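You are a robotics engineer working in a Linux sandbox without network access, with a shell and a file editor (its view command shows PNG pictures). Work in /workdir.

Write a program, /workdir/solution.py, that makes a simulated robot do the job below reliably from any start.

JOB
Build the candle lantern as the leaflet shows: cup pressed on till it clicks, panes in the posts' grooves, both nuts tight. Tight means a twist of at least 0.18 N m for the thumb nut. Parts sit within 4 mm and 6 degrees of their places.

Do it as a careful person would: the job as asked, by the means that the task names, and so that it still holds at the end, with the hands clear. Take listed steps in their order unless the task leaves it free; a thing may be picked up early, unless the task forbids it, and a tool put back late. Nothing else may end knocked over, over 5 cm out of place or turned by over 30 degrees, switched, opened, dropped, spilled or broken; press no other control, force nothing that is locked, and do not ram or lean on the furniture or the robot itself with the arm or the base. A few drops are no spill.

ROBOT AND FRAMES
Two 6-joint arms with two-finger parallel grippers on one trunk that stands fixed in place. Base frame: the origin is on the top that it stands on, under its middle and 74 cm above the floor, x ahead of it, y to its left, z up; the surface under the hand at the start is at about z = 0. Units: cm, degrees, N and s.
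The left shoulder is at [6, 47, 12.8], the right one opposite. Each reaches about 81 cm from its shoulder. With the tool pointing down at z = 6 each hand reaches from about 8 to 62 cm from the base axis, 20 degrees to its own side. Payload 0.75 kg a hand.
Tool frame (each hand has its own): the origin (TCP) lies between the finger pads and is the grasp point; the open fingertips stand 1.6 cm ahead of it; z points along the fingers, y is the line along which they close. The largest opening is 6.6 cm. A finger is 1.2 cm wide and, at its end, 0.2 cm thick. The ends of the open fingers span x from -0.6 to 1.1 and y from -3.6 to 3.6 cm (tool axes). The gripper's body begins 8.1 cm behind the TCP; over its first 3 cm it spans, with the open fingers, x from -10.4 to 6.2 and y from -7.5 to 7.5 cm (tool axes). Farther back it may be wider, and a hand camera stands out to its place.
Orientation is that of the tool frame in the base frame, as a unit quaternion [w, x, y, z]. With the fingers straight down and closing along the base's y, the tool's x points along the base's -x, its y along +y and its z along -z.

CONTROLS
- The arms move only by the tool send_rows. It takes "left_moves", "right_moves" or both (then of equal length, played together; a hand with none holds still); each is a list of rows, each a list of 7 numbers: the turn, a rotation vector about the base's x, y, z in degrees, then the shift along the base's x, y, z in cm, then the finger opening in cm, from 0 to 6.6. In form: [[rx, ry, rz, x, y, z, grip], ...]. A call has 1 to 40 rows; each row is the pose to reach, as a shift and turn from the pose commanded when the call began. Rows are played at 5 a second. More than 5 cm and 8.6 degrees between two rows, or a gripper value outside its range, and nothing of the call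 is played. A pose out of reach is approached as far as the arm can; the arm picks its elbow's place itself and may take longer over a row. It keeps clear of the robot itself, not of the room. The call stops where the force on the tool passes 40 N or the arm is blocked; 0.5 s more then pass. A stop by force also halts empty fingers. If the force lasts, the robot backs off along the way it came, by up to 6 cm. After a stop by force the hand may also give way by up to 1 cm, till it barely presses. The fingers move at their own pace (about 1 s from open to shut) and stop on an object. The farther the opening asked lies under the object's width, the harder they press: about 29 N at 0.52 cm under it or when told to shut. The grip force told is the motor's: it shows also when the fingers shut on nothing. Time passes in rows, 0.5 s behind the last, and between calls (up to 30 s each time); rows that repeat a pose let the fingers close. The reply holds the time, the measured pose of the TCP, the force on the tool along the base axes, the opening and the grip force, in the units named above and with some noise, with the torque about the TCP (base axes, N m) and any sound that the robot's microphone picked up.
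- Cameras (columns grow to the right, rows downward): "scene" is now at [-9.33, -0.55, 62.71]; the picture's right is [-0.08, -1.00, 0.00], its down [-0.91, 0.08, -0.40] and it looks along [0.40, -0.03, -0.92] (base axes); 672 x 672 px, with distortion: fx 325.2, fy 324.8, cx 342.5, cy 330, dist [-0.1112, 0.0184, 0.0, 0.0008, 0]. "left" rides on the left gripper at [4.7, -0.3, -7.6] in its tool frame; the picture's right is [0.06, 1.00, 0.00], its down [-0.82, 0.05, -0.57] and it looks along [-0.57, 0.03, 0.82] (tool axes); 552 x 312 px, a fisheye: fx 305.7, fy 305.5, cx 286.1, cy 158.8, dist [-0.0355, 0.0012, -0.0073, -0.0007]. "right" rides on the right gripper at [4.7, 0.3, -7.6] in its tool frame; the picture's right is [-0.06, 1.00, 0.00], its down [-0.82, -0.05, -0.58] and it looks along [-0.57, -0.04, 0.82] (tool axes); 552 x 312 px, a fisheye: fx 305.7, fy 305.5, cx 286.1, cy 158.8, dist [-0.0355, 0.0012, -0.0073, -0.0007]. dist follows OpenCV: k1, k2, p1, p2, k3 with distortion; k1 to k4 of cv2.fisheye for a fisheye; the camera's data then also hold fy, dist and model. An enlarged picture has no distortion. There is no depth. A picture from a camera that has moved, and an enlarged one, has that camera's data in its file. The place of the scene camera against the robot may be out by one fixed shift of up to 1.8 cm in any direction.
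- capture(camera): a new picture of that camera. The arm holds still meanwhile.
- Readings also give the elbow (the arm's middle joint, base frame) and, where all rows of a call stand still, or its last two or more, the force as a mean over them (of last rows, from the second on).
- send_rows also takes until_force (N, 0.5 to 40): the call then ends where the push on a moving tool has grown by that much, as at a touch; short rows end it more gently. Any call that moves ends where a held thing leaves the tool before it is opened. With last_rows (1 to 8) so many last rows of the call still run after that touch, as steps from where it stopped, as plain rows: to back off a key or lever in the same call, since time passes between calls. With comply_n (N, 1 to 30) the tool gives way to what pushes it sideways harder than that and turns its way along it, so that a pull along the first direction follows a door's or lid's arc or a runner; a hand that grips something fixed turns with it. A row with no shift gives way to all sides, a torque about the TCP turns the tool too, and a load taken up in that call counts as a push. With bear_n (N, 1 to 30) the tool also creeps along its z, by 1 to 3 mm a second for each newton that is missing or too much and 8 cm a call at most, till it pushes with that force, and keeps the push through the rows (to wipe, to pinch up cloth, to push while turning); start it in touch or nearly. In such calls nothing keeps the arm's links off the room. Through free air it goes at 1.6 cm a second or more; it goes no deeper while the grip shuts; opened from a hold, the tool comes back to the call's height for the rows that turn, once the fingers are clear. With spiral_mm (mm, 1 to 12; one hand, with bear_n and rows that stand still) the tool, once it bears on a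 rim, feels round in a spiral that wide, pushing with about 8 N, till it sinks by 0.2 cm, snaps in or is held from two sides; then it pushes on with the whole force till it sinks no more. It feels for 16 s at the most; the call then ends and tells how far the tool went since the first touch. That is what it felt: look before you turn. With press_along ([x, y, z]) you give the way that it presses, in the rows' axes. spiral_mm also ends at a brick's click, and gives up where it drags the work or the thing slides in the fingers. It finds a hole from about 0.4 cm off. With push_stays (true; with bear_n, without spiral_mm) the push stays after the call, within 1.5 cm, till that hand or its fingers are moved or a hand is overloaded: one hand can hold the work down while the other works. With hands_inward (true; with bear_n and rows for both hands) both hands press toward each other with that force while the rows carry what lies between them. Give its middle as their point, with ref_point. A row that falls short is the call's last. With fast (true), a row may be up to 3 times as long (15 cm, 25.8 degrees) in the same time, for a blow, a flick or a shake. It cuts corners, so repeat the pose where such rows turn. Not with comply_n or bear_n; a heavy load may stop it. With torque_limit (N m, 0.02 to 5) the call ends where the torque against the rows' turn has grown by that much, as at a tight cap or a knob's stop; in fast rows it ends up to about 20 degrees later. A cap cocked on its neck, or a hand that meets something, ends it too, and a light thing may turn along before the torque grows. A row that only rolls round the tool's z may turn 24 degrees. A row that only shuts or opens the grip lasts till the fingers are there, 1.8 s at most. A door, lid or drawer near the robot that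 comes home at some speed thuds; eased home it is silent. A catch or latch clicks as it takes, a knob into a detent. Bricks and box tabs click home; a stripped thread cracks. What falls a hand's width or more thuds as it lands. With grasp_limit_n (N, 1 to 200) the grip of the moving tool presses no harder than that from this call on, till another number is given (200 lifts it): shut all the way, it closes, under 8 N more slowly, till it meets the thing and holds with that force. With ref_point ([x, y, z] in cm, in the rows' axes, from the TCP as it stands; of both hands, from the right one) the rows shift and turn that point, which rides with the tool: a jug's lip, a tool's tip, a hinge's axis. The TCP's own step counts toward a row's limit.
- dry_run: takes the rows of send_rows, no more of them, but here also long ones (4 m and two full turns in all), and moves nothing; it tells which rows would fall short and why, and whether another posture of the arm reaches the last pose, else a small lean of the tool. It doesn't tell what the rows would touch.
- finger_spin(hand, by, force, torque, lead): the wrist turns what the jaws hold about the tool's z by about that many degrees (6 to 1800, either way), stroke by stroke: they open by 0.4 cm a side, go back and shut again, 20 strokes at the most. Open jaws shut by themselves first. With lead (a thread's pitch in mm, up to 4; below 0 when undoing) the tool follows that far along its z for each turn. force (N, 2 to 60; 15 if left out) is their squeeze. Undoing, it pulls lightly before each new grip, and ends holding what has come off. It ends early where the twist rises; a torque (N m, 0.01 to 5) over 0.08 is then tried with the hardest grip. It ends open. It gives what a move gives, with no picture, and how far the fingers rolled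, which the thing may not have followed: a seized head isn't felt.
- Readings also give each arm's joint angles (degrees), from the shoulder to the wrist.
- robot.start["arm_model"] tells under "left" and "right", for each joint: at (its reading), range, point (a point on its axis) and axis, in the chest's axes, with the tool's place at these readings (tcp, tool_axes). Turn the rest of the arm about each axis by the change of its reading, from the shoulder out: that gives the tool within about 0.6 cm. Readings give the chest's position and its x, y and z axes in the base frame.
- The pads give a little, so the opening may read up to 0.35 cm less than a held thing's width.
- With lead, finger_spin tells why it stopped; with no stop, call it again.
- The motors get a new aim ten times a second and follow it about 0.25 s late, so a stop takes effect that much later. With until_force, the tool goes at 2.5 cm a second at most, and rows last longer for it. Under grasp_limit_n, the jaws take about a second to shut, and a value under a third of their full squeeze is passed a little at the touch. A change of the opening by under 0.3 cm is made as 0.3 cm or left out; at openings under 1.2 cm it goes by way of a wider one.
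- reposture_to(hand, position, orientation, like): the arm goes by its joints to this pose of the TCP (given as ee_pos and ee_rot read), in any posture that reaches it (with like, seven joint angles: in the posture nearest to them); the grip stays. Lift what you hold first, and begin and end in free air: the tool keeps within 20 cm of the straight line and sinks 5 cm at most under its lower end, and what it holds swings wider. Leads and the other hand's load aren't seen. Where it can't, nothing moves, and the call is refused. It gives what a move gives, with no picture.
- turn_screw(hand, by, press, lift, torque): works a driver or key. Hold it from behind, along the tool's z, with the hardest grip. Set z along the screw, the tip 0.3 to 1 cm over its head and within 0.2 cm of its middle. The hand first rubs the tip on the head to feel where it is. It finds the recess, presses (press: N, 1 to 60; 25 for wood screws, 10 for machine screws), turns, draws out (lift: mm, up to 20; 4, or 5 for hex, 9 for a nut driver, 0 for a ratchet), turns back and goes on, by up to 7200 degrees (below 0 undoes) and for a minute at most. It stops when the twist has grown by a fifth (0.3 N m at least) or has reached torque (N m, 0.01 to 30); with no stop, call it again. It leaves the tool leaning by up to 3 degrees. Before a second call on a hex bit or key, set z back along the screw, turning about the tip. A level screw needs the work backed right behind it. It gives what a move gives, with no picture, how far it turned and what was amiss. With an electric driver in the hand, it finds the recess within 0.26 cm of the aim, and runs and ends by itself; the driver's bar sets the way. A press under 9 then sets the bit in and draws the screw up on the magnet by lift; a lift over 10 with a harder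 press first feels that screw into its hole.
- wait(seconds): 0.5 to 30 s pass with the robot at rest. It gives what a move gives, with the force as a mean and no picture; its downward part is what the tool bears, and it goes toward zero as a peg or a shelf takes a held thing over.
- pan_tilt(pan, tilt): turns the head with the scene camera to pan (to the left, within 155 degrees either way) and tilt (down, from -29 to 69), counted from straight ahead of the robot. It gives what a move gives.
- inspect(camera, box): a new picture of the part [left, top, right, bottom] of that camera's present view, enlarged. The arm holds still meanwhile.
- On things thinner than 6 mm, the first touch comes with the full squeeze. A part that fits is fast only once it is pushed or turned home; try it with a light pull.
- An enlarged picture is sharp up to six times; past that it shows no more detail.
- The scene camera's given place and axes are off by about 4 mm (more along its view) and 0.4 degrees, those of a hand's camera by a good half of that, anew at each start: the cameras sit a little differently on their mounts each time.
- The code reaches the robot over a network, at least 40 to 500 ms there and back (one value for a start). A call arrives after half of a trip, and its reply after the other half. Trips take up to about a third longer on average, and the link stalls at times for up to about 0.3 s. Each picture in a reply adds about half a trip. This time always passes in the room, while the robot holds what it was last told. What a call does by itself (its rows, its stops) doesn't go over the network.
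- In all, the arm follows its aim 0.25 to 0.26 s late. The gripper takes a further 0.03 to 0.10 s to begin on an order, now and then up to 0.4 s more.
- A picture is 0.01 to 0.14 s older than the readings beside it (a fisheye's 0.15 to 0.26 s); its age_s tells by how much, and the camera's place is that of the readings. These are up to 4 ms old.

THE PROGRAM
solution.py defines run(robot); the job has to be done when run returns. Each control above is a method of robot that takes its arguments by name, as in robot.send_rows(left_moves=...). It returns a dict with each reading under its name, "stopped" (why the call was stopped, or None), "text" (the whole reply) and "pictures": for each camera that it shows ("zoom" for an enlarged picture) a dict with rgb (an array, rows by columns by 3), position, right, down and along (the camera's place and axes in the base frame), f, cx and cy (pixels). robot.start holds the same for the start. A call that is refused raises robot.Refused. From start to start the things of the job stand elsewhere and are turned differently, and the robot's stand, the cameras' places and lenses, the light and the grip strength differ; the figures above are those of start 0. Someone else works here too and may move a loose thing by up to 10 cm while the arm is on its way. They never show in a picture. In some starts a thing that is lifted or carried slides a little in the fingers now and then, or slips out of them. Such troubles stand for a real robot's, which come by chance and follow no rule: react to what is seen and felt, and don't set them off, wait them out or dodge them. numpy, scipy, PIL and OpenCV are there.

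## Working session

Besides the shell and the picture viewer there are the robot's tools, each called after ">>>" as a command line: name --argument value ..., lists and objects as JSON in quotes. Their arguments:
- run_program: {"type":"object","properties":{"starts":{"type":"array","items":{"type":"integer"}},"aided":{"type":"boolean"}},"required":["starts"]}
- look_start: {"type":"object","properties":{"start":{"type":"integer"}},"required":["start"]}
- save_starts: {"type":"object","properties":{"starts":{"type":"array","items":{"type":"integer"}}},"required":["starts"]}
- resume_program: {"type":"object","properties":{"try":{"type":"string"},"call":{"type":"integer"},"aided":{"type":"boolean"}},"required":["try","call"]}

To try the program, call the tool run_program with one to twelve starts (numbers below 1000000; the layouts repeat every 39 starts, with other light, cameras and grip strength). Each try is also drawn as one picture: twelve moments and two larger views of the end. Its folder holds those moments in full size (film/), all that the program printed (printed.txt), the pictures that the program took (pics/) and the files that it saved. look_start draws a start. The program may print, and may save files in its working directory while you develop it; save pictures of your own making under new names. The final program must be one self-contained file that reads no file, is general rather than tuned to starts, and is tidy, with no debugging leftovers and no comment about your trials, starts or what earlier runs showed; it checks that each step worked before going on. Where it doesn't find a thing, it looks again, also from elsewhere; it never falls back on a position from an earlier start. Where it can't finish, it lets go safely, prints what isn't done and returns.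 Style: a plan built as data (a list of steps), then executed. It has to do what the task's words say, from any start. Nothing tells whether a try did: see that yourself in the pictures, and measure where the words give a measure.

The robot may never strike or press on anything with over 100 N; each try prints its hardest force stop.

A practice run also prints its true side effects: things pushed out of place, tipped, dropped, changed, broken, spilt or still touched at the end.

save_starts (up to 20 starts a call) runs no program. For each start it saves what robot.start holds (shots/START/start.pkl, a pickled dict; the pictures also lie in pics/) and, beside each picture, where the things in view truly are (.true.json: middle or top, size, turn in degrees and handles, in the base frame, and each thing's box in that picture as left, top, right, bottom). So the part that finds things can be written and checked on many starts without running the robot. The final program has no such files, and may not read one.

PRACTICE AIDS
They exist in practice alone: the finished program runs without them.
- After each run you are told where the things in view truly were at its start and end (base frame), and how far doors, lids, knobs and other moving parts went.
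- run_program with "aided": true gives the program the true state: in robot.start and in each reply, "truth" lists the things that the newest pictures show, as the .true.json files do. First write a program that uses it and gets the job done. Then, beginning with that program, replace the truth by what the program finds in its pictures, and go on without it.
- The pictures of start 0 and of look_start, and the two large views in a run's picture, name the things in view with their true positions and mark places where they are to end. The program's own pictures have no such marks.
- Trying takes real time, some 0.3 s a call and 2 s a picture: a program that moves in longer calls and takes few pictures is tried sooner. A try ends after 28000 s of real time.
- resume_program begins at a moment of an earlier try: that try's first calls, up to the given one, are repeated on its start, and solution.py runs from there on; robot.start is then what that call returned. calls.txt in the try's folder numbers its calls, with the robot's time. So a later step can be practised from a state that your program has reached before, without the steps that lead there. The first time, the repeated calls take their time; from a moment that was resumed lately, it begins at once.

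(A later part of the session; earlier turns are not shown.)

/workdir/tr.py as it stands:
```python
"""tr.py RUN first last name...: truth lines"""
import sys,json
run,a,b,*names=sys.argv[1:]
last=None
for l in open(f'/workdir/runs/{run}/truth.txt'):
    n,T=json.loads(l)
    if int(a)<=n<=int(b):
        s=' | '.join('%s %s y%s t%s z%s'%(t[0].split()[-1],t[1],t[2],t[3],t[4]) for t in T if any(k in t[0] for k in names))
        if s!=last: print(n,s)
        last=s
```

```bash
cd /workdir; for s in 118 125 126 128 131 132 133 134 136; do echo -n "$s: "; awk '/===== tighten/{f=1} f' runs/039_start$s/log.txt | awk '/ twist /{printf "%s%.2f:%d(%s) ", ($0~/None/?"":"*"),$4,$5,$7} /screw nut/{printf "|N%s gap %s| ",$5,$6} /===== check/{printf "CHECK "}'; echo; done; awk '$1>=915 && $1<=950' runs/039_start126/raw.txt | cut -c1-120; python tr.py 039_start126 880 960 nut base | cut -c1-190
```

```text
118: 0.20:81(0.07) 0.20:80(0.08) 0.20:79(0.22) *0.20:16(-0.2) *0.30:24(-0.11) |N2 gap 0.02| 0.20:80(0.04) 0.20:80(0.03) 0.20:80(0.02) 0.20:80(0.15) *0.20:12(-0.18) *0.30:10(-0.16) |N1 gap 0.01| *0.20:3(-0.19) CHECK *0.18:11(-0.17) *0.18:3(-0.17) 
125: 0.20:80(0.03) 0.20:80(0.06) *0.20:75(-0.14) *0.30:45(-0.03) |N2 gap 0.06| 0.20:79(0.06) *0.20:78(-0.16) *0.30:26(-0.18) |N1 gap 0.03| *0.20:13(-0.16) CHECK *0.18:2(-0.09) *0.18:12(-0.13) 
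126: 0.20:80(0.03) 0.20:80(0.03) *0.20:44(-0.12) *0.30:16(-0.09) |N2 gap 0.04| 0.20:60(0.04) 0.20:60(0.06) 0.20:59(0.04) 0.20:60(0.01) 0.20:60(0.05) 0.20:59(0.03) 0.20:60(0.09) 0.20:59(0.2) *0.20:16(-0.16) *0.30:46(-0.1) |N1 gap -0.04| *0.20:14(-0.12) CHECK *0.18:13(-0.18) 0.18:79(0.17) 
128: 0.20:80(0.04) 0.20:79(0.08) *0.20:47(-0.1) *0.30:50(-0.09) |N2 gap 0.07| 0.20:70(0.06) 0.20:70(0.12) 0.20:69(0.12) 0.20:69(0.11) 0.20:70(0.11) *0.20:15(-0.22) *0.30:22(-0.13) |N1 gap -0.0| *0.20:20(-0.15) CHECK *0.18:3(-0.19) *0.18:18(-0.16) 
131: 0.20:80(0.09) *0.20:62(-0.13) *0.30:47(-0.04) |N2 gap 0.07| 0.20:70(0.07) 0.20:69(0.14) *0.20:32(-0.1) 0.30:69(0.14) |N1 gap 0.03| *0.20:15(-0.13) CHECK *0.18:18(-0.12) *0.18:14(-0.15) 
132: *0.20:52(-0.19) *0.30:20(-0.11) |N2 gap 0.12| *0.20:61(-0.18) *0.30:11(-0.07) |N1 gap 0.11| *0.20:17(-0.16) CHECK *0.18:6(-0.24) *0.18:16(-0.15) 
133: 0.20:80(0.03) *0.20:73(-0.02) *0.30:36(-0.08) |N2 gap 0.04| 0.20:78(0.12) *0.20:23(-0.21) *0.30:78(-0.01) |N1 gap 0.05| *0.20:5(-0.24) CHECK *0.18:14(-0.21) *0.18:5(-0.27) 
134: 0.20:70(0.06) 0.20:70(0.04) 0.20:70(0.09) 0.20:70(0.03) 0.20:70(0.07) 0.20:70(0.02) 0.20:70(0.03) 0.20:69(0.1) *0.20:45(-0.14) *0.30:48(-0.06) |N2 gap -0.02| *0.20:50(-0.13) *0.30:40(-0.12) |N1 gap 0.09| *0.20:15(-0.12) CHECK *0.18:10(-0.21) *0.18:15(-0.14) 
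136: 0.20:80(0.03) 0.20:80(0.02) 0.20:80(0.04) 0.20:80(0.07) 0.20:80(0.09) *0.20:32(-0.1) *0.30:21(-0.08) |N2 gap -0.01| 0.20:70(0.1) 0.20:69(0.09) 0.20:70(0.1) 0.20:69(0.1) 0.20:69(0.15) 0.20:69(0.18) *0.20:23(-0.15) 0.30:69(0.22) |N1 gap -0.02| *0.20:20(-0.17) CHECK *0.18:4(-0.27) *0.18:4(-0.26) 
915 1546.9 send_rows 6 r [9.23, -12.67, 19.45] 4.35 0.1 [0.7, 1.2, 3.5] [-0.23, -0.12, 0.05] 4.359999999999999 179879789
916 1549.9 send_rows 12 r [9.53, -12.47, 19.15] 4.35 0.0 [-1.2, -5.9, -1.8] [-0.01, -0.09, 0.02] 4.359999999999999 17987
917 1551.2 send_rows 4 r [9.32, -12.55, 19.36] 4.35 0.1 [0.5, 10.3, 3.2] [-0.22, 0.12, -0.01] 4.359999999999999 17987979
918 1552.6 send_rows 4 r [9.45, -12.58, 19.03] 4.35 0.0 [0.3, 0.0, 3.3] [-0.18, 0.09, 0.01] 4.359999999999999 1798797901
919 1554.0 send_rows 4 r [9.45, -12.58, 19.02] 4.35 0.0 [0.0, 0.8, 0.3] [0.07, -0.09, 0.02] 4.359999999999999 1798797902
920 1555.9 send_rows 12 r [9.4, -12.62, 19.05] 2.34 32.1 [0.4, 2.4, 3.7] [-0.17, -0.12, -0.12] 0.0 1798797906
921 1557.3 send_rows 4 r [9.5, -12.52, 19.01] 3.45 0.1 [0.8, 2.4, 3.4] [-0.2, 0.13, -0.01] 3.4 1798797908
922 1559.2 send_rows 7 r [9.47, -12.53, 18.99] 3.45 0.1 [1.4, -2.2, 0.5] [0.1, -0.02, 0.01] 3.4 1798797909
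923 1560.6 send_rows 4 r [9.52, -12.43, 18.9] 4.44 0.1 [0.8, 2.7, 3.9] [-0.18, 0.09, -0.02] 4.45 1798797910
924 1562.6 send_rows 7 r [9.39, -12.29, 20.48] 4.44 0.0 [0.2, -1.3, -5.2] [0.23, 0.07, -0.02] 4.45 1798797911
925 1564.6 send_rows 7 r [9.31, -12.25, 22.35] 4.44 0.2 [-0.5, 1.4, -5.7] [0.21, 0.06, 0.02] 4.45 1798797912
926 1568.7 send_rows 17 r [21.69, -0.35, 20.88] 4.44 0.0 [7.0, 17.7, 6.5] [-0.21, 0.11, -0.03] 4.45 1798797914
929 1571.9 send_rows 5 r [21.83, -0.97, 19.05] 4.44 0.0 [5.8, 16.6, 4.1] [-0.25, 0.0, -0.02] 4.45 1798797919
930 1574.3 send_rows 9 r [21.53, -0.63, 19.3] 4.44 0.0 [-5.0, -13.6, -6.1] [0.16, -0.14, -0.01] 4.45 1798797921
931 1575.7 send_rows 4 r [21.64, -0.73, 18.83] 4.44 0.0 [4.9, 12.4, 1.3] [0.01, 0.09, 0.02] 4.45 1798797922
932 1577.1 send_rows 4 r [21.64, -0.74, 18.82] 4.44 0.0 [0.6, 1.4, -1.7] [0.2, -0.06, 0.0] 4.45 1798797922
933 1579.1 send_rows 12 r [21.64, -0.71, 18.83] 2.34 32.0 [-3.3, -10.5, -1.9] [0.3, -0.02, -0.18] 0.0 1798797927
934 1580.4 send_rows 4 r [21.76, -0.72, 18.79] 3.45 0.0 [3.9, 11.7, 2.0] [-0.11, 0.15, 0.02] 3.4 1798797929
935 1582.4 send_rows 7 r [21.68, -0.75, 18.73] 3.45 0.0 [5.5, 16.6, 3.7] [-0.25, -0.06, -0.01] 3.4 1798797931
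936 1583.9 send_rows 4 r [21.77, -0.79, 18.56] 4.44 0.0 [2.6, 8.2, -0.1] [0.03, 0.09, 0.04] 4.45 1798797931
937 1585.9 send_rows 7 r [21.79, -0.88, 20.61] 4.44 0.0 [-3.9, -9.0, -5.5] [0.29, 0.01, 0.02] 4.45 1798797933
938 1587.8 send_rows 7 r [21.87, -1.0, 23.04] 4.44 0.1 [-4.5, -14.8, -7.8] [0.17, -0.12, -0.03] 4.45 1798797934
939 1589.8 send_rows 7 r [21.77, -1.01, 24.9] 4.44 0.0 [-4.6, -11.8, -6.4] [0.19, 0.0, 0.03] 4.45 1798797936
940 1593.1 send_rows 13 r [9.47, -12.8, 22.16] 4.44 0.0 [1.1, 7.7, 3.5] [-0.21, -0.05, 0.03] 4.45 1798797938
943 1596.8 send_rows 6 r [9.36, -12.54, 19.34] 4.44 0.0 [0.0, 0.7, 4.1] [-0.27, -0.07, 0.0] 4.45 1798797944
944 1599.8 send_rows 12 r [9.44, -12.55, 19.07] 4.44 0.1 [0.4, -0.7, 1.4] [-0.02, -0.08, -0.05] 4.45 1798797946
945 1601.2 send_rows 4 r [9.43, -12.55, 19.08] 4.44 0.1 [-0.5, 0.8, -3.0] [0.13, -0.12, 0.01] 4.45 1798797947
946 1607.4 send_rows 12 r [9.26, -12.68, 19.1] 2.34 32.1 [-0.7, -5.4, -2.1] [0.37, -0.06, 0.17] 0.0 1798797965
947 1609.5 send_rows 7 r [9.38, -12.44, 19.16] 3.45 0.0 [0.8, 7.1, 1.9] [-0.21, -0.09, 0.04] 3.4 1798797969
948 1610.9 send_rows 4 l [27.09, 47.58, 39.28] 5.55 0.0 [-3.5, 0.6, -4.2] [0.01, 0.09, 0.02] 5.56 1798797970
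949 1612.3 send_rows 4 r [9.37, -12.44, 19.17] 4.44 0.0 [-0.2, 2.1, -1.8] [-0.14, -0.07, 0.03] 4.45 1798797970
950 1614.2 send_rows 7 r [9.51, -12.48, 21.49] 4.44 0.0 [0.5, -0.9, -4.9] [0.21, -0.12, -0.01] 4.45 1798797971
881 base [15.6, -6.4, 9.5] y-134.0 t0 z[0.0, 19.0] | nut [9.6, -12.5, 17.9] y-98.0 t0 z[17.1, 18.7] | nut [21.5, -0.3, 17.9] y-109.0 t0 z[17.1, 18.7]
894 base [15.6, -6.6, 9.5] y-135.0 t0 z[0.0, 19.0] | nut [9.6, -12.6, 17.9] y-99.0 t0 z[17.1, 18.7] | nut [21.6, -0.6, 17.9] y13.0 t0 z[17.1, 18.7]
906 base [15.6, -6.7, 9.5] y-136.0 t0 z[0.0, 19.0] | nut [9.5, -12.6, 17.9] y-99.0 t0 z[17.1, 18.7] | nut [21.7, -0.7, 17.9] y-42.0 t0 z[17.1, 18.7]
941 base [15.6, -6.7, 9.5] y-136.0 t0 z[0.0, 19.0] | nut [9.5, -12.6, 17.9] y-99.0 t0 z[17.1, 18.7] | nut [21.7, -0.7, 17.9] y-41.0 t0 z[17.1, 18.7]
953 base [15.6, -6.8, 9.5] y-135.0 t0 z[0.0, 19.0] | nut [9.6, -12.8, 17.9] y-167.0 t0 z[17.1, 18.7] | nut [21.7, -0.8, 17.9] y-41.0 t0 z[17.1, 18.7]
```

```bash
cd /workdir; cat src/a_geom.py; sed -n 1,155p src/b_shape.py; grep -n "kind\.\(opening\|width\|point\|points\|overlap\|clear_of\|grips\|holds\|depth\|leans\|next_lean\)\b\|NUT\.\|GLASS\.\|\.holds" src/*.py dry.py | cut -c1-60 | wc -l
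```

```text
from functools import cache, cached_property
from itertools import islice, pairwise, product

import cv2
import numpy as np
from scipy.spatial.transform import Rotation

X, Y, Z = np.eye(3)


# ---------------------------------------------------------------- geometry (cm, degrees)

def rot(vector):
    """Rotation matrix of a rotation vector in degrees."""
    return cv2.Rodrigues(np.radians(np.asarray(vector, float)))[0]


def turn_of(matrix):
    """Rotation vector, in degrees, of a rotation matrix or a pose."""
    return Rotation.from_matrix(matrix[:3, :3]).as_rotvec(degrees=True)


def pose(place=(0, 0, 0), axes=np.eye(3)):
    result = np.eye(4)
    result[:3, :3], result[:3, 3] = axes, place
    return result


def flat(x, y, yaw=0.0, z=0.0):
    """Pose of an upright thing."""
    return pose((x, y, z), rot(yaw * Z))


def inv(frame):
    return pose(-frame[:3, :3].T @ frame[:3, 3], frame[:3, :3].T)


def apply(frame, points):
    return np.asarray(points, float) @ frame[:3, :3].T + frame[:3, 3]


def shifted(frame, shift):
    return pose(frame[:3, 3] + shift, frame[:3, :3])


def yaw_of(frame):
    return np.degrees(np.arctan2(frame[1, 0], frame[0, 0]))


def lean_of(frame):
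    return np.degrees(np.arccos(np.clip(frame[2, 2], -1, 1)))


def wrap(angle, period=360.0):
    return (angle + period / 2) % period - period / 2


def length(vector):
    return np.linalg.norm(vector, axis=-1)


def unit(vector):
    return vector / np.maximum(length(vector), 1e-9)[..., None]


def offset(goal, frame):
    """Shift and turn, in the world's axes, that take frame to goal."""
    return np.r_[goal[:3, 3] - frame[:3, 3], turn_of(goal[:3, :3] @ frame[:3, :3].T)]


def moved(frame, step):
    """Inverse of offset."""
    return pose(frame[:3, 3] + step[:3], rot(step[3:]) @ frame[:3, :3])


def hand_down(heading, tilt=0.0):
    """Tool axes: fingers down, camera looking along heading, fingertips swung that way by tilt."""
    return rot(heading * Z) @ rot(-tilt * Y) @ np.diag([-1.0, 1.0, -1.0])


# ---------------------------------------------------------------- shapes

def oblong(half_x, half_y, z, x=0.0, y=0.0):
    return np.array([[x + a * half_x, y + b * half_y, z] for a, b in ((-1, -1), (1, -1), (1, 1), (-1, 1))])


def ring(radius, z, x=0.0, y=0.0, sides=20):
    angles = np.arange(sides) * 2 * np.pi / sides
    return np.c_[x + radius * np.cos(angles), y + radius * np.sin(angles), np.full(sides, z)]


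class Shape:
    """A thing's outline: edges that pictures show, and convex solids that hide what is behind them."""

    def __init__(self):
        self.edges = np.zeros((0, 14))  # two ends, the two faces' normals, outline only, weight
        self.solids = []                # planes (normal, distance) of each solid
        self.corners = []
        self.clear = False              # glass hides nothing

    def line(self, start, end, normal, other=None, outline=False, weight=1.0):
        other = normal if other is None else other
        self.edges = np.vstack([self.edges, np.r_[start, end, normal, other, outline, weight]])
        return self

    def loop(self, points, normal=Z, weight=1.0):
        for start, end in zip(points, np.roll(points, -1, 0)):
            self.line(start, end, normal, weight=weight)
        return self

    def block(self, low, high, weights=(1.0, 1.0, 1.0), solid=True):
        """A solid between two polygons; weights are for its lower rim, its sides and its upper rim."""
        count = len(low)
        middle = np.r_[low, high].mean(0)
        after = np.roll(np.arange(count), -1)
        normals = unit(np.vstack([np.cross(low[after] - low, high - low),
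                                  np.cross(low[1] - low[0], low[2] - low[1]),
                                  np.cross(high[1] - high[0], high[2] - high[1])]))
        anchors = np.vstack([low, low[:1], high[:1]])
        normals *= np.sign(np.sum(normals * (anchors - middle), 1))[:, None]
        for i, j in enumerate(after):
            if weights[0]:
                self.line(low[i], low[j], normals[i], normals[-2], weight=weights[0])
            if weights[1]:
                self.line(low[j], high[j], normals[i], normals[j], count > 8, weights[1])
            if weights[2]:
                self.line(high[i], high[j], normals[i], normals[-1], weight=weights[2])
        if solid:
            self.solids.append(np.c_[normals, np.sum(normals * anchors, 1)])
            self.corners.append(np.r_[low, high])
        return self

    def box(self, half_x, half_y, bottom, top, x=0.0, y=0.0, **options):
        return self.block(oblong(half_x, half_y, bottom, x, y), oblong(half_x, half_y, top, x, y), **options)

    def round(self, radius, bottom, top, x=0.0, y=0.0, sides=20, **options):
        return self.block(ring(radius, bottom, x, y, sides), ring(radius, top, x, y, sides), **options)

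    def hides(self, points, eye, margin=-0.03):
        """Which of the points a solid, other than the eye's own housing, hides (all in the shape's own frame)."""
        hidden = np.zeros(len(points), bool)
        for planes in () if self.clear else self.solids:
            at_point = points @ planes[:, :3].T - planes[:, 3] - margin
            at_eye = planes[:, :3] @ eye - planes[:, 3] - margin
            if at_eye.max() < 0.5:
                continue
            slope = at_eye - at_point
            crossing = -at_point / np.where(np.abs(slope) < 1e-9, 1e-9, slope)
            enters = np.where(slope < 0, crossing, 0).max(1).clip(0)
            leaves = np.where(slope >= 0, crossing, 1).min(1).clip(None, 1)
            hidden |= enters < leaves
        return hidden

    @cached_property
    def cloud(self):
        """Points along the edges of its solids."""
        points = []
        for corners in self.corners:
            low, high = np.split(corners, 2)
            for start, end in zip(np.r_[low, high, low], np.r_[np.roll(low, 1, 0), np.roll(high, 1, 0), high]):
                points.append(np.linspace(start, end, int(length(end - start) / 0.9) + 1, endpoint=False))
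        return np.vstack(points)

    @cached_property
    def bounds(self):
        """The middle and the half sides of the box around it."""
        low, high = self.cloud.min(0), self.cloud.max(0)
        return (low + high) / 2, (high - low) / 2

    @cached_property
    def block_around(self):
        (x, y, z), half = self.bounds
        return Shape().box(half[0], half[1], z - half[2], z + half[2], x, y, weights=(0, 0, 0))

    @cached_property
    def planes(self):
        return np.vstack(self.solids), np.cumsum([0] + [len(solid) for solid in self.solids[:-1]])

    def distances(self, points):
        planes, starts = self.planes
        return np.maximum.reduceat(points @ planes[:, :3].T - planes[:, 3], starts, 1).min(1)

    def distance(self, points):
        """How near the nearest of the points (in its own frame) comes, up to FAR."""
        middle, half = self.bounds
        points = points[np.all(np.abs(points - middle) < half + FAR, 1)]
        return min(FAR, self.distances(points).min()) if len(points) else FAR

    @cached_property
    def filling(self):
        """Points spread through its solids."""
        middle, half = self.bounds
        points = middle + half * np.random.default_rng(0).uniform(-1, 1, (6000, 3))
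        return points[self.distances(points) < 0][:64]


FAR = 3.0


def gap(shape, frame, other, other_frame):
    """The distance between two shapes, up to FAR; below zero where they overlap."""
    between = inv(other_frame) @ frame
    (middle, half), (other_middle, other_half) = shape.bounds, other.bounds
    if np.any(np.abs(apply(between, middle) - other_middle) > other_half + np.abs(between[:3, :3]) @ half + FAR):
        return FAR
    return min(other.distance(apply(between, shape.cloud)), shape.distance(apply(inv(between), other.cloud)))


class Body:
    """Something with a pose: free in the room, or riding on a parent (a hand, the lantern's base)."""

    def __init__(self, name, shape=None, local=np.eye(4), parent=None):
        self.name, self.shape, self.local, self.parent = name, shape, local.copy(), parent

    @property
    def pose(self):
        return self.local if self.parent is None else self.parent.pose @ self.local

    @pose.setter
    def pose(self, value):
        self.local = value.copy() if self.parent is None else inv(self.parent.pose) @ value

    @property
    def place(self):
        return self.pose[:3, 3]

    def attach(self, parent):
        now = self.pose
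        self.parent = parent
        self.pose = now

    def rides_on(self, other):
        return self is other or (self.parent is not None and self.parent.rides_on(other))
42
```

```bash
cd /workdir && ls && wc -l src/*.py && cat src/l_build.py
```

```text
__pycache__
cal5.pkl
cal5left.pkl
cal5right.pkl
dev.py
dry.py
dry_0.txt
dry_1.txt
dry_2.txt
dry_a.txt
dry_b.txt
dryall.sh
e1.py
edit1.py
explib.py
harness.py
kin0.py
layouts.json
mont.py
o1.txt
o2.txt
ov.py
parfit.py
pics
plot.py
runs
shots
sol_dev.py
solution.py
src
src_bak1
src_bak2
src_bak3
src_old
start0
t1.py
t10.py
t11.py
t12.py
t13.py
t14.py
t15.py
t16.py
t17.py
t18.py
t19.py
t2.py
t20.py
t21.py
t22.py
t23.py
t24.py
t25.py
t26.py
t27.py
t28.py
t29.py
t3.py
t30.py
t31.py
t32.py
t33.py
t4.py
t5.py
t6.py
t7.py
t8.py
t9.py
tab.py
tr.py
upgrade.py
    78 src/a_geom.py
   155 src/b_shape.py
   208 src/c_parts.py
   326 src/d_view.py
   145 src/e_kin.py
   200 src/f_arm.py
   110 src/g_plan.py
   174 src/h_sight.py
   146 src/j_job.py
   388 src/k_move.py
   440 src/l_build.py
    62 src/m_plan.py
  2432 total


# ---------------------------------------------------------------- building

class Seat:
    """A part's place on the base, and the heights over it at which the part has to find its way in."""

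    def __init__(self, name, kind, frame, entries, guides=(), thread=0.0):
        self.name, self.kind, self.frame, self.entries = name, kind, frame, entries
        self.thread = thread  # how far over the seat a thread may stop the part
        self.guides = guides  # other seats, each with a point of its part that leads into this one
        self.part, self.turn = None, np.eye(4)
        self.swing = None     # of a nut: the hand's heading on the base, and the roll that it has room for
        self.rise = entries[0] + 1.0

    def stretch(self, arm, sites):
        """How far an arm has to stretch over the seat, with the base at a site or at each of many."""
        height = self.kind.depth + max(self.rise, self.kind.overlap + 0.8)
        points = np.c_[apply(self.frame, self.kind.points) + height * Z, np.ones(len(self.kind.points))]
        return arm.linkage.stretch(np.swapaxes(sites @ points.T, -1, -2)[..., :3]).min(-1)


PROBES = 0.09 * np.array([(0, 0, 0), (0, 0, 0), (0, 1, 0), (0, -1, 0), (1, 0, 0), (-1, 0, 0), (1, 1, 0), (-1, -1, 0)])
TIGHT = 0.2   # the twist, in N m, that a nut has to resist
SHORT = 0.09  # how far over the strap a nut waits for the other
AJAR = 3.4    # the opening in which the fingers go back round a nut


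def movable(thing):
    return isinstance(thing, Part) and thing.kind in SMALL and thing.parent is None


class Builder(Mover):

    def __init__(self, robot):
        super().__init__(robot)
        self.seated, self.stopped_over = [], False
        self.under_way = None, None, None  # the arm, the seat and the part

    def spare(self, kind):
        """The known parts of a kind that are not built in yet."""
        return [part for part in self.parts(kind) if part not in self.seated]

    def lift_for(self, part):
        if part.parent is self.base:
            return max(2.5, {GLASS: 18.0, CORNER_POST: 5.0}.get(part.kind, 0) - part.place[2])
        return super().lift_for(part)

    # ------------------------------------------------------------ a site for the base

    def arms_for(self, seat, site=None):
        """The arms that reach a seat at a site and, for a part that cannot stand on the table, also its rack."""
        racked = [part for part in self.spare(seat.kind) if part.parent in self.parts(POST_RACK, PANE_RACK)]
        return [arm for arm in self.arms if (site is None or seat.stretch(arm, site) < Linkage.STRETCH)
                and all(arm.linkage.stretch(part.place + 12 * Z) < 62 for part in racked)]

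    def site_costs(self, sites, seats):
        """For each site: how hard the arms must stretch, and how many parts would have to change hands."""
        costs = np.zeros(len(sites))
        for seat in seats:
            parts, options = self.spare(seat.kind), [np.full(len(sites), np.inf)]
            for arm in self.arms_for(seat):
                stretch = seat.stretch(arm, sites)
                strain = np.where((stretch > 35) & (stretch < 58.7), 0.4 * (stretch - 57.5).clip(0), np.inf)
                handed = parts and all(arm.linkage.stretch(part.place + 6 * Z) > 58 for part in parts)
                options.append(strain + bool(handed) * (3.0 if seat.kind is TOP_FRAME else 1.2))
            costs += np.min(options, 0)
        return costs

    def reaches(self, site, seats):
        """Whether the hands have room at all these seats with the base at a site."""
        start, self.base.pose = self.base.pose, site
        loose = [part for part in self.parts() if part.kind in SMALL and part.parent is None]
        try:
            for seat in seats:
                tools = [site @ seat.frame @ flat(0, 0, turn) @ grip for grip in seat.kind.grips(0)
                         for turn in ([0] if len(seat.kind.holds) > 4 else np.arange(0, 360, seat.kind.period))]
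                spaces = [self.space(arm, loose + self.arm_bodies(), opening=seat.kind.opening)
                          for arm in self.arms_for(seat, site)]
                if not any(self.grip_cost(space, seat.kind, tool, seat.rise) < np.inf for space in spaces for tool in tools):
                    return False
            return True
        finally:
            self.base.pose = start

    def sites(self, seats):
        """Sites from which the seats can be filled, those that make the least work first."""
        others = [thing for thing in self.things if thing not in self.arm_bodies() and not thing.rides_on(self.base)]
        grid = np.mgrid[16:42:1.5, -24:24:1.0, 15:180:15].reshape(3, -1).T
        costs = self.site_costs(np.array([flat(*site) for site in grid]), seats)
        costs += (length(grid[:, :2] - self.base.place[:2]) / 100 + (19 - grid[:, 0]).clip(0) / 10
                  + np.abs(wrap(grid[:, 2] - yaw_of(self.base.pose), 180)) / 400)
        for k, thing in product(np.flatnonzero(costs < np.inf), others):
            room = gap(BASE.shape, flat(*grid[k]), thing.shape, thing.pose) if costs[k] < np.inf else FAR
            costs[k] += (FAR - room) / 20 if room > (1.4 if movable(thing) else 2.5) else 1.0 if movable(thing) else np.inf
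        taken = []
        for k in np.argsort(costs)[:np.sum(costs < np.inf)]:
            if all(length((grid[k] - other) * [1, 1, 0.1]) > 2.5 for other in taken):
                taken.append(grid[k])
                yield flat(*grid[k])

    def best_carry(self, site, loose):
        """The carry to a site that needs the fewest of the loose parts cleared away: its cost, itself and those."""
        best = np.inf, None, None
        hemmed = [part for part in loose if length(part.place - site[:3, 3]) < 26
                  and not any(self.takes(arm, part, part.pose, site) for arm in self.arms)
                  and any(self.takes(arm, part, part.pose, flat(99, 0)) for arm in self.arms)]
        for carry in Carry.options(self, site):
            blocking = list(dict.fromkeys(carry.in_the_way() + hemmed))
            cost = len(blocking) + carry.lift / 5
            if cost < best[0] and set(blocking) <= set(loose) and carry.find_holds(blocking):
                best = cost, carry, blocking
        return best

    def choose_carry(self, sites, seats):
        """Of the first few sites that the base can be carried to, the best: cost, carry and what is in its way."""
        carries, loose = [], [part for part in self.parts() if movable(part) and self.gets_at(part)]
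        for count, site in enumerate(sites):
            cost, carry, blocking = self.best_carry(site, loose) if self.reaches(site, seats) else (np.inf, None, None)
            if carry:
                carries.append((cost + self.site_costs(site[None], seats)[0] + count / 20, carry, blocking))
            if len(carries) == 4 or count == 24:
                break
        return min(carries, key=lambda item: item[0], default=(np.inf, None, None))

    def place_base(self, seats):
        """Bring the base to where the hands can fill these seats from straight above, or to a stop on the way."""
        cost, carry, blocking = self.choose_carry(self.sites(seats), seats)
        stops = sorted((flat(*stop) for stop in product((20, 24, 28, 32), (-4, 1, 6, 11), (60, 90, 120))),
                       key=lambda stop: length(offset(stop, flat(25, 3, 80)) * [1, 1, 0, 0, 0, 0.2]))
        if cost > 5 and not self.stopped_over:
            self.stopped_over = True
            cost, carry, blocking = min((cost, carry, blocking), self.choose_carry(stops, []), key=lambda item: item[0])
        if not carry:
            raise Trouble("the base cannot be brought within reach")
        log('CARRY', round(cost, 1), carry.site[:2, 3], yaw_of(carry.site).round(), round(carry.turn), carry.lift, list(carry.holds.values()), [b.name for b in blocking])
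        for part in sorted(blocking, key=lambda part: -part.kind.height):
            wanted = [arm for seat in seats if seat.kind is part.kind for arm in self.arms_for(seat, carry.site)]
            nearest = min(wanted or [self.glazier()], key=lambda arm: length(part.place - arm.linkage.shoulder))
            self.shift(part, nearest, carry.poses)
        self.park()
        self.carry_base(carry)

    def make_room(self):
        """Move the tall parts that the posts would keep the hands from."""
        posts = Body("posts", rack_shape(SOCKET + 1.1, SOCKET + 1.1, BOARD + POST + TENON), self.base.pose)
        for part in self.parts(STRAP, HOOD):
            if not part.fallen() and not self.gets_at(part, [posts]) and self.gets_at(part):
                self.shift(part, self.glazier())

    # ------------------------------------------------------------ putting a part in

    def pose_of(self, seat):
        """A seat's pose in the room, shifted and turned along with the parts that lead into it."""
        frame = seat.frame
        if seat.guides:
            drawn = np.array([apply(guide.frame @ guide.turn, point) for guide, point in seat.guides])
            found = np.array([apply(guide.part.local, point) for guide, point in seat.guides])
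            turn = np.degrees(np.cross(unit(drawn[1] - drawn[0]), unit(found[1] - found[0]))[2])
            frame = moved(frame, np.r_[(found - drawn).mean(0)[:2], 0, 0, 0, turn])
        return self.base.pose @ frame @ seat.turn

    def shaky(self, parts):
        """Parts of the lantern, as loose as they sit in it."""
        play = {CORNER_POST: (0.03, 1.5), TOP_FRAME: (0.04, 0.2), HOOD: (0.05, 0.5), STRAP: (0.06, 0.4), NUT: (0.03, 0)}
        return [Loose(part, (shift, shift, 0.02), (0.1, 0.1, turn))
                for part in parts if part.kind in play for shift, turn in [play[part.kind]]]

    def look_at_work(self, arm, part, slack):
        """Fit a part, held or put in, and the lantern to pictures from the hand and from the head."""
        others = [other for other in self.family(self.base) if other is not part]
        deck = [other for other in others if other.kind is TOP_FRAME] or [self.base]
        views = [self.sight.view(arm), self.sight.view(None, outline_points([part, *deck]))]
        loose = [self.in_hand(arm, slack) if part is arm.held else Loose(part, 0.15 * slack, 1.5 * slack),
                 on_table(self.base, 0.15 * slack, 0.5 * slack), *self.shaky(others)]
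        if not self.sight.measure(arm, views, [part, *others], loose, least=0.4):
            raise Trouble(f"the {part.name} or the lantern is not where it should be")

    def hardest(self, seats):
        """Of the seats that are still empty, the one that is hardest to reach."""
        return max((seat for seat in seats if seat.part is None), key=lambda seat: min(
            [seat.stretch(arm, self.base.pose) for arm in self.arms_for(seat)] or [0]))

    def take(self, way, seat):
        seat.turn = inv(self.base.pose @ seat.frame) @ way.goal
        self.under_way = way.arm, seat, way.part
        self.pick(way)

    def fetch(self, seats, stage):
        """Get a part for one of the seats into a hand that reaches that seat.

        Where no hand has a way, the base is stood elsewhere for the rest of the stage, or the part is brought nearer.
        """
        kind = seats[0].kind
        self.search(*LARGE, *[kind] * (not self.spare(kind)))
        for part in filter(Part.fallen, self.parts()):
            self.stand_up(part)
        self.stopped_over = False
        for _ in range(5):
            seat, parts = self.hardest(seats), self.spare(kind)
            if not parts or self.missing(BASE):
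                raise Trouble(f"no {kind.name if self.base in self.things else 'base'} is to be seen")
            way = cheapest(self.way(part, self.base.pose @ seat.frame, seat.rise) for part in parts)
            if way:
                log('WAY', seat.name, way.arm.side, round(way.cost, 1))
                return self.take(way, seat)
            rest = [seat for seat in stage if seat.part is None]
            if not self.reaches(self.base.pose, rest) and not any(part.kind is TOP_FRAME for part in self.seated):
                self.place_base(rest)
            elif self.arms_for(seat, self.base.pose) and parts[0].parent is None:
                self.shift(*min(product(parts, self.arms_for(seat, self.base.pose)),
                                key=lambda pair: pair[1].linkage.stretch(pair[0].place)))
        raise Trouble(f"there is no way to bring the {kind.name} to its seat")

    def insert(self, arm, seat):
        """Lower the held part through the seat's entries, feeling for them, until it rests."""
        rig, part = self.rig, arm.held

        def tool(height, shift=np.zeros(3)):
            return self.pose_of(seat) @ pose(shift + height * Z) @ inv(part.local)

        for _ in range(3):
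            self.bring(arm, self.pose_of(seat) @ pose(seat.rise * Z))
            reached = all(arm.linkage.solve(tool(height), Linkage.STRETCH + 0.4) is not None for height in (0, seat.rise))
            if reached and self.sunk(part) < 0.55 * part.kind.overlap:
                break
            self.grip_anew(arm)
        self.hover(arm, [tool(seat.rise + more) for more in (0.8, 0)])
        self.look_at_work(arm, part, 1.0)
        rig.slide(arm, tool(seat.entries[0] + 0.7), 0.5)
        for entry in seat.entries:
            for probe in PROBES:
                rig.creep(arm, tool(entry + 0.5), part.local[:3, 3], 0.4)
                self.look_at_work(arm, part, 0.4)
                left = rig.creep(arm, tool(entry - 0.45, probe), part.local[:3, 3])
                log('entry', entry, left, offset(part.pose, self.pose_of(seat)))
                if left < 0.15:
                    break
                rig.slide(arm, tool(entry + 0.7), 0.5)
            else:
                raise Trouble(f"the {part.name} does not go in")
        rig.creep(arm, tool(min(0.5 + seat.thread, entry - 0.4)), part.local[:3, 3], 0.8, 12)
        left = rig.creep(arm, tool(-0.6), part.local[:3, 3], 0.2)
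        log('seated', left - 0.6, offset(part.pose, self.pose_of(seat)))

    def click_home(self, arm):
        """Press the held part down, harder and harder, till it clicks."""
        rig, joints = self.rig, arm.joints
        for force in (8, 13, 18, 22, 26, 29, 31):
            if "snap" in rig.heard or rig.push(arm, joints, force):
                break
            log('press', force, arm.force, arm.hand.place - arm.linkage.real(joints)[:3, 3], arm.joints - joints)
        rig.ease(arm)
        if "snap" not in rig.heard:
            raise Trouble(f"the {arm.held.name} does not click")

    def install(self, seats, stage):
        """Fill one of these seats; stage are all the seats that are filled with the base at one site."""
        arm, seat, part = self.under_way
        if part not in self.parts() or part.parent not in (self.base, arm.hand):
            self.under_way = None, None, None
            self.fetch(seats, stage)
        elif not arm.held and not self.sits(seat, part):
            way = self.way(part, self.base.pose @ seat.frame, seat.rise)
            if not way:
                raise Trouble(f"there is no way to take the {part.name} out again")
            self.take(way, seat)
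        arm, seat, part = self.under_way
        if arm.held:
            self.rig.heard = ""
            self.insert(arm, seat)
            if seat.kind is CUP:
                self.click_home(arm)
                part.pose = self.pose_of(seat)
            self.release(arm, self.base)
            self.look_at_work(arm, part, 1.0)
        log('DONE', seat.name, offset(part.pose, self.pose_of(seat)))
        if not self.sits(seat, part):
            raise Trouble(f"the {part.name} does not sit right")
        seat.part, self.under_way = part, (None, None, None)
        self.seated.append(part)

    def sits(self, seat, part, screwed=False):
        miss = offset(part.pose, self.pose_of(seat))
        miss[2] -= np.clip(miss[2], 0, 0 if screwed else seat.thread)
        return length(miss[:3]) < 0.35 and length(miss[3:5] if part.kind.round else miss[3:]) < 5

    # ------------------------------------------------------------ screwing

    def roll_room(self, arm, seat):
        """The heading, on the base, in the middle of the widest roll that the hand has at a nut; and that roll."""
        place = apply(self.base.pose @ seat.frame, 2.2 * Z)
        space, bearing = self.space(arm, [seat.part, *self.arm_bodies()], opening=AJAR), bearing_of(arm, place)
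        joints = arm.linkage.solve(pose(place, hand_down(bearing)))
        if joints is not None:
            rolls = np.arange(-160, 161, 5)
            room = np.array([space.clearance(joints + roll * np.eye(6)[5]) for roll in rolls])
            for span in (80, 70, 60, 50, 40):
                least = np.lib.stride_tricks.sliding_window_view(room, span // 5 + 1).min(1)
                if least.max() > 0.2:
                    return bearing - rolls[least.argmax()] - span / 2 - yaw_of(self.base.pose), span
        raise Trouble(f"the {arm.side} hand has no room to turn the {seat.name}")

    def nut_grip(self, seat, roll=0.0):
        return pose(seat.part.place + 2.0 * Z, hand_down(yaw_of(self.base.pose) + seat.swing[0] - roll))

    def reach_nut(self, seat):
        """Bring the open fingers round a nut; gives the arm and its roll."""
        arm = min(self.arms, key=lambda arm: seat.stretch(arm, self.base.pose))
        seat.swing = seat.swing or self.roll_room(arm, seat)
        arm.opening = AJAR
        if length(arm.hand.place - self.nut_grip(seat)[:3, 3]) > 0.5:
            self.back_off(arm)
            self.hover(arm, [NUT.clear_of(self.nut_grip(seat), 1.5)])
            self.look_at_work(arm, seat.part, 1.0)
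            self.rig.slide(arm, self.nut_grip(seat))
        return arm, seat.swing[1]

    def wind_up(self, arm, seat):
        """Centre the open fingers on a nut, at the start of their roll."""
        tool = self.nut_grip(seat, -seat.swing[1] / 2)
        self.rig.slide(arm, tool, 4.0)
        self.rig.settle(arm, tool)
        self.rig.ease(arm)

    def gap_under(self, seat):
        return apply(inv(self.deck.pose), seat.part.place)[2] - FRAME - FOOT

    def run_down(self, seat):
        """Run a nut down in quick strokes till it is just short of the strap."""
        arm, span = self.reach_nut(seat)
        stroke = [(0, 0.0), *[(span / 4, 0.0)] * 4, (0, 0.0), (0, AJAR), *[(-span / 4, AJAR)] * 4]
        advance = PITCH * span / 360
        for _ in range(12):
            strokes = min(6, round((self.gap_under(seat) - SHORT) / advance))
            log('screw', seat.name, round(self.gap_under(seat), 2), span)
            if strokes < 2:
                return
            self.wind_up(arm, seat)
            for count in ((strokes + 1) // 2, strokes // 2):
                if self.rig.roll(arm, stroke * count + [(0, AJAR)] * 2):
                    raise Trouble(f"the {seat.name} does not turn freely")
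            seat.part.local = shifted(seat.part.local, -strokes * advance * Z)
            self.look_at_work(arm, seat.part, 0.7)
        raise Trouble(f"the {seat.name} does not run down")

    def twist(self, arm, span, limit):
        """A slow stroke; gives how far the fingers had rolled if the nut's twist reached limit, else None."""
        start = arm.joints[5]
        stopped = self.rig.roll(arm, [(0, 0.0), *[(span / 10, 0.0)] * 10, (0, 0.0)], torque_limit=limit)
        rolled, felt = arm.joints[5] - start, arm.moment[2]
        log('   twist', limit, round(rolled), 'felt', felt, 'w', arm.width, stopped)
        if stopped:
            self.rig.grip([arm], AJAR)
        self.rig.roll(arm, [(0, AJAR), *[(-rolled / 4, AJAR)] * 4, (0, AJAR), (0, AJAR)])
        return rolled if stopped or felt > limit + 0.06 else None

    def tighten(self, seats):
        """Tighten the nuts by turns, as each eases the other, till one is found to be tight already."""
        for visit, seat in enumerate(seats * 4):
            arm, span = self.reach_nut(seat)
            for stroke in range(10):
                if stroke % 4 == 0:
                    if stroke:
                        self.look_at_work(arm, seat.part, 0.7)
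                    self.wind_up(arm, seat)
                rolled = self.twist(arm, span, TIGHT)
                seat.part.local = shifted(seat.part.local, -np.clip(self.gap_under(seat), 0, PITCH * span / 360) * Z)
                if rolled is not None:
                    break
            if visit and stroke == 0 and rolled < 30:
                return
            self.twist(arm, span, 1.5 * TIGHT)
            self.look_at_work(arm, seat.part, 0.7)
            log('screw', seat.name, round(self.gap_under(seat), 2), span)
        raise Trouble("the nuts do not stay tight")

    # ------------------------------------------------------------ trouble, and the end

    def back_off(self, arm):
        """Draw a hand out of the work: an empty one along its fingers, a full one upward."""
        if arm.held and arm.width < arm.held.kind.width * 0.5:
            self.forget(arm.held)
            arm.held.attach(None)
            arm.held = None
        if not arm.held and arm.opening < arm.width + 0.3 and arm.opening < WIDE:
            self.rig.grip([arm], min(arm.width + 1.0, WIDE))
        for _ in range(10):
            way = Z if arm.held else -arm.hand.pose[:3, 2]
            path = arm.line(shifted(arm.hand.pose, 2 * way))
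            if path is None or self.space(arm).clearance(arm.joints) > 1.2:
                break
            self.rig.drive({arm: path}, 0.8)

    def look_below(self, part):
        """Look whether a part that has left the fingers has dropped back into its rack, or on into its seat."""
        (parent, local), (_, seat, taken), lost_at = part.home, self.under_way, part.pose
        places = [(parent, parent.pose @ local)] if parent else []
        if taken is part:
            places += [(self.base, self.pose_of(seat) @ pose(height * Z)) for height in (0.65 * seat.thread, *seat.entries)]
        for part.parent, part.pose in places:
            if length((part.pose - lost_at)[:2, 3]) < 2 and self.sight.measure(
                    None, [self.sight.view(None, outline_points([part]))], [part], [Loose(part, 0.1, 1.5)]):
                self.things.append(part)
                return
        part.parent, part.pose = None, lost_at

    def regroup(self, afresh):
        """Draw the hands back and look round; a held part is put back to start afresh, or if it has no seat to go to."""
        for arm in self.arms:
            self.back_off(arm)
        self.park(*[arm for arm in self.arms if not arm.held])
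        for part in self.missing():
            if part.home:
                self.look_below(part)
        if self.sight.table is not None:
            self.look_round()
        for arm in self.arms:
            if arm.held and (afresh or arm.held not in self.under_way):
                self.put_back(arm)

    def finish(self, seats):
        """Take the hands away, and see that each part sits where it belongs."""
        for arm in self.arms:
            self.back_off(arm)
        self.park()
        parts = self.family(self.base)
        view = self.sight.view(None, outline_points(parts))
        fit = Fit([view], parts, [on_table(self.base, 0.3, 1), *self.shaky(parts)], self.sight.screens()).search()
        log('FINISH', [(part.name, round(fit.quality(part), 2), round(fit.seen[part])) for part in parts])
        if fit.quality() < self.sight.GOOD:
            raise Trouble("the lantern does not look right")
        for seat in seats:
            if not self.sits(seat, seat.part, screwed=True):
                raise Trouble(f"the {seat.name} does not sit right")

    def give_up(self):
        """Put what is held back where it was taken from, and take the hands away."""
        self.regroup(True)
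        self.park()
```

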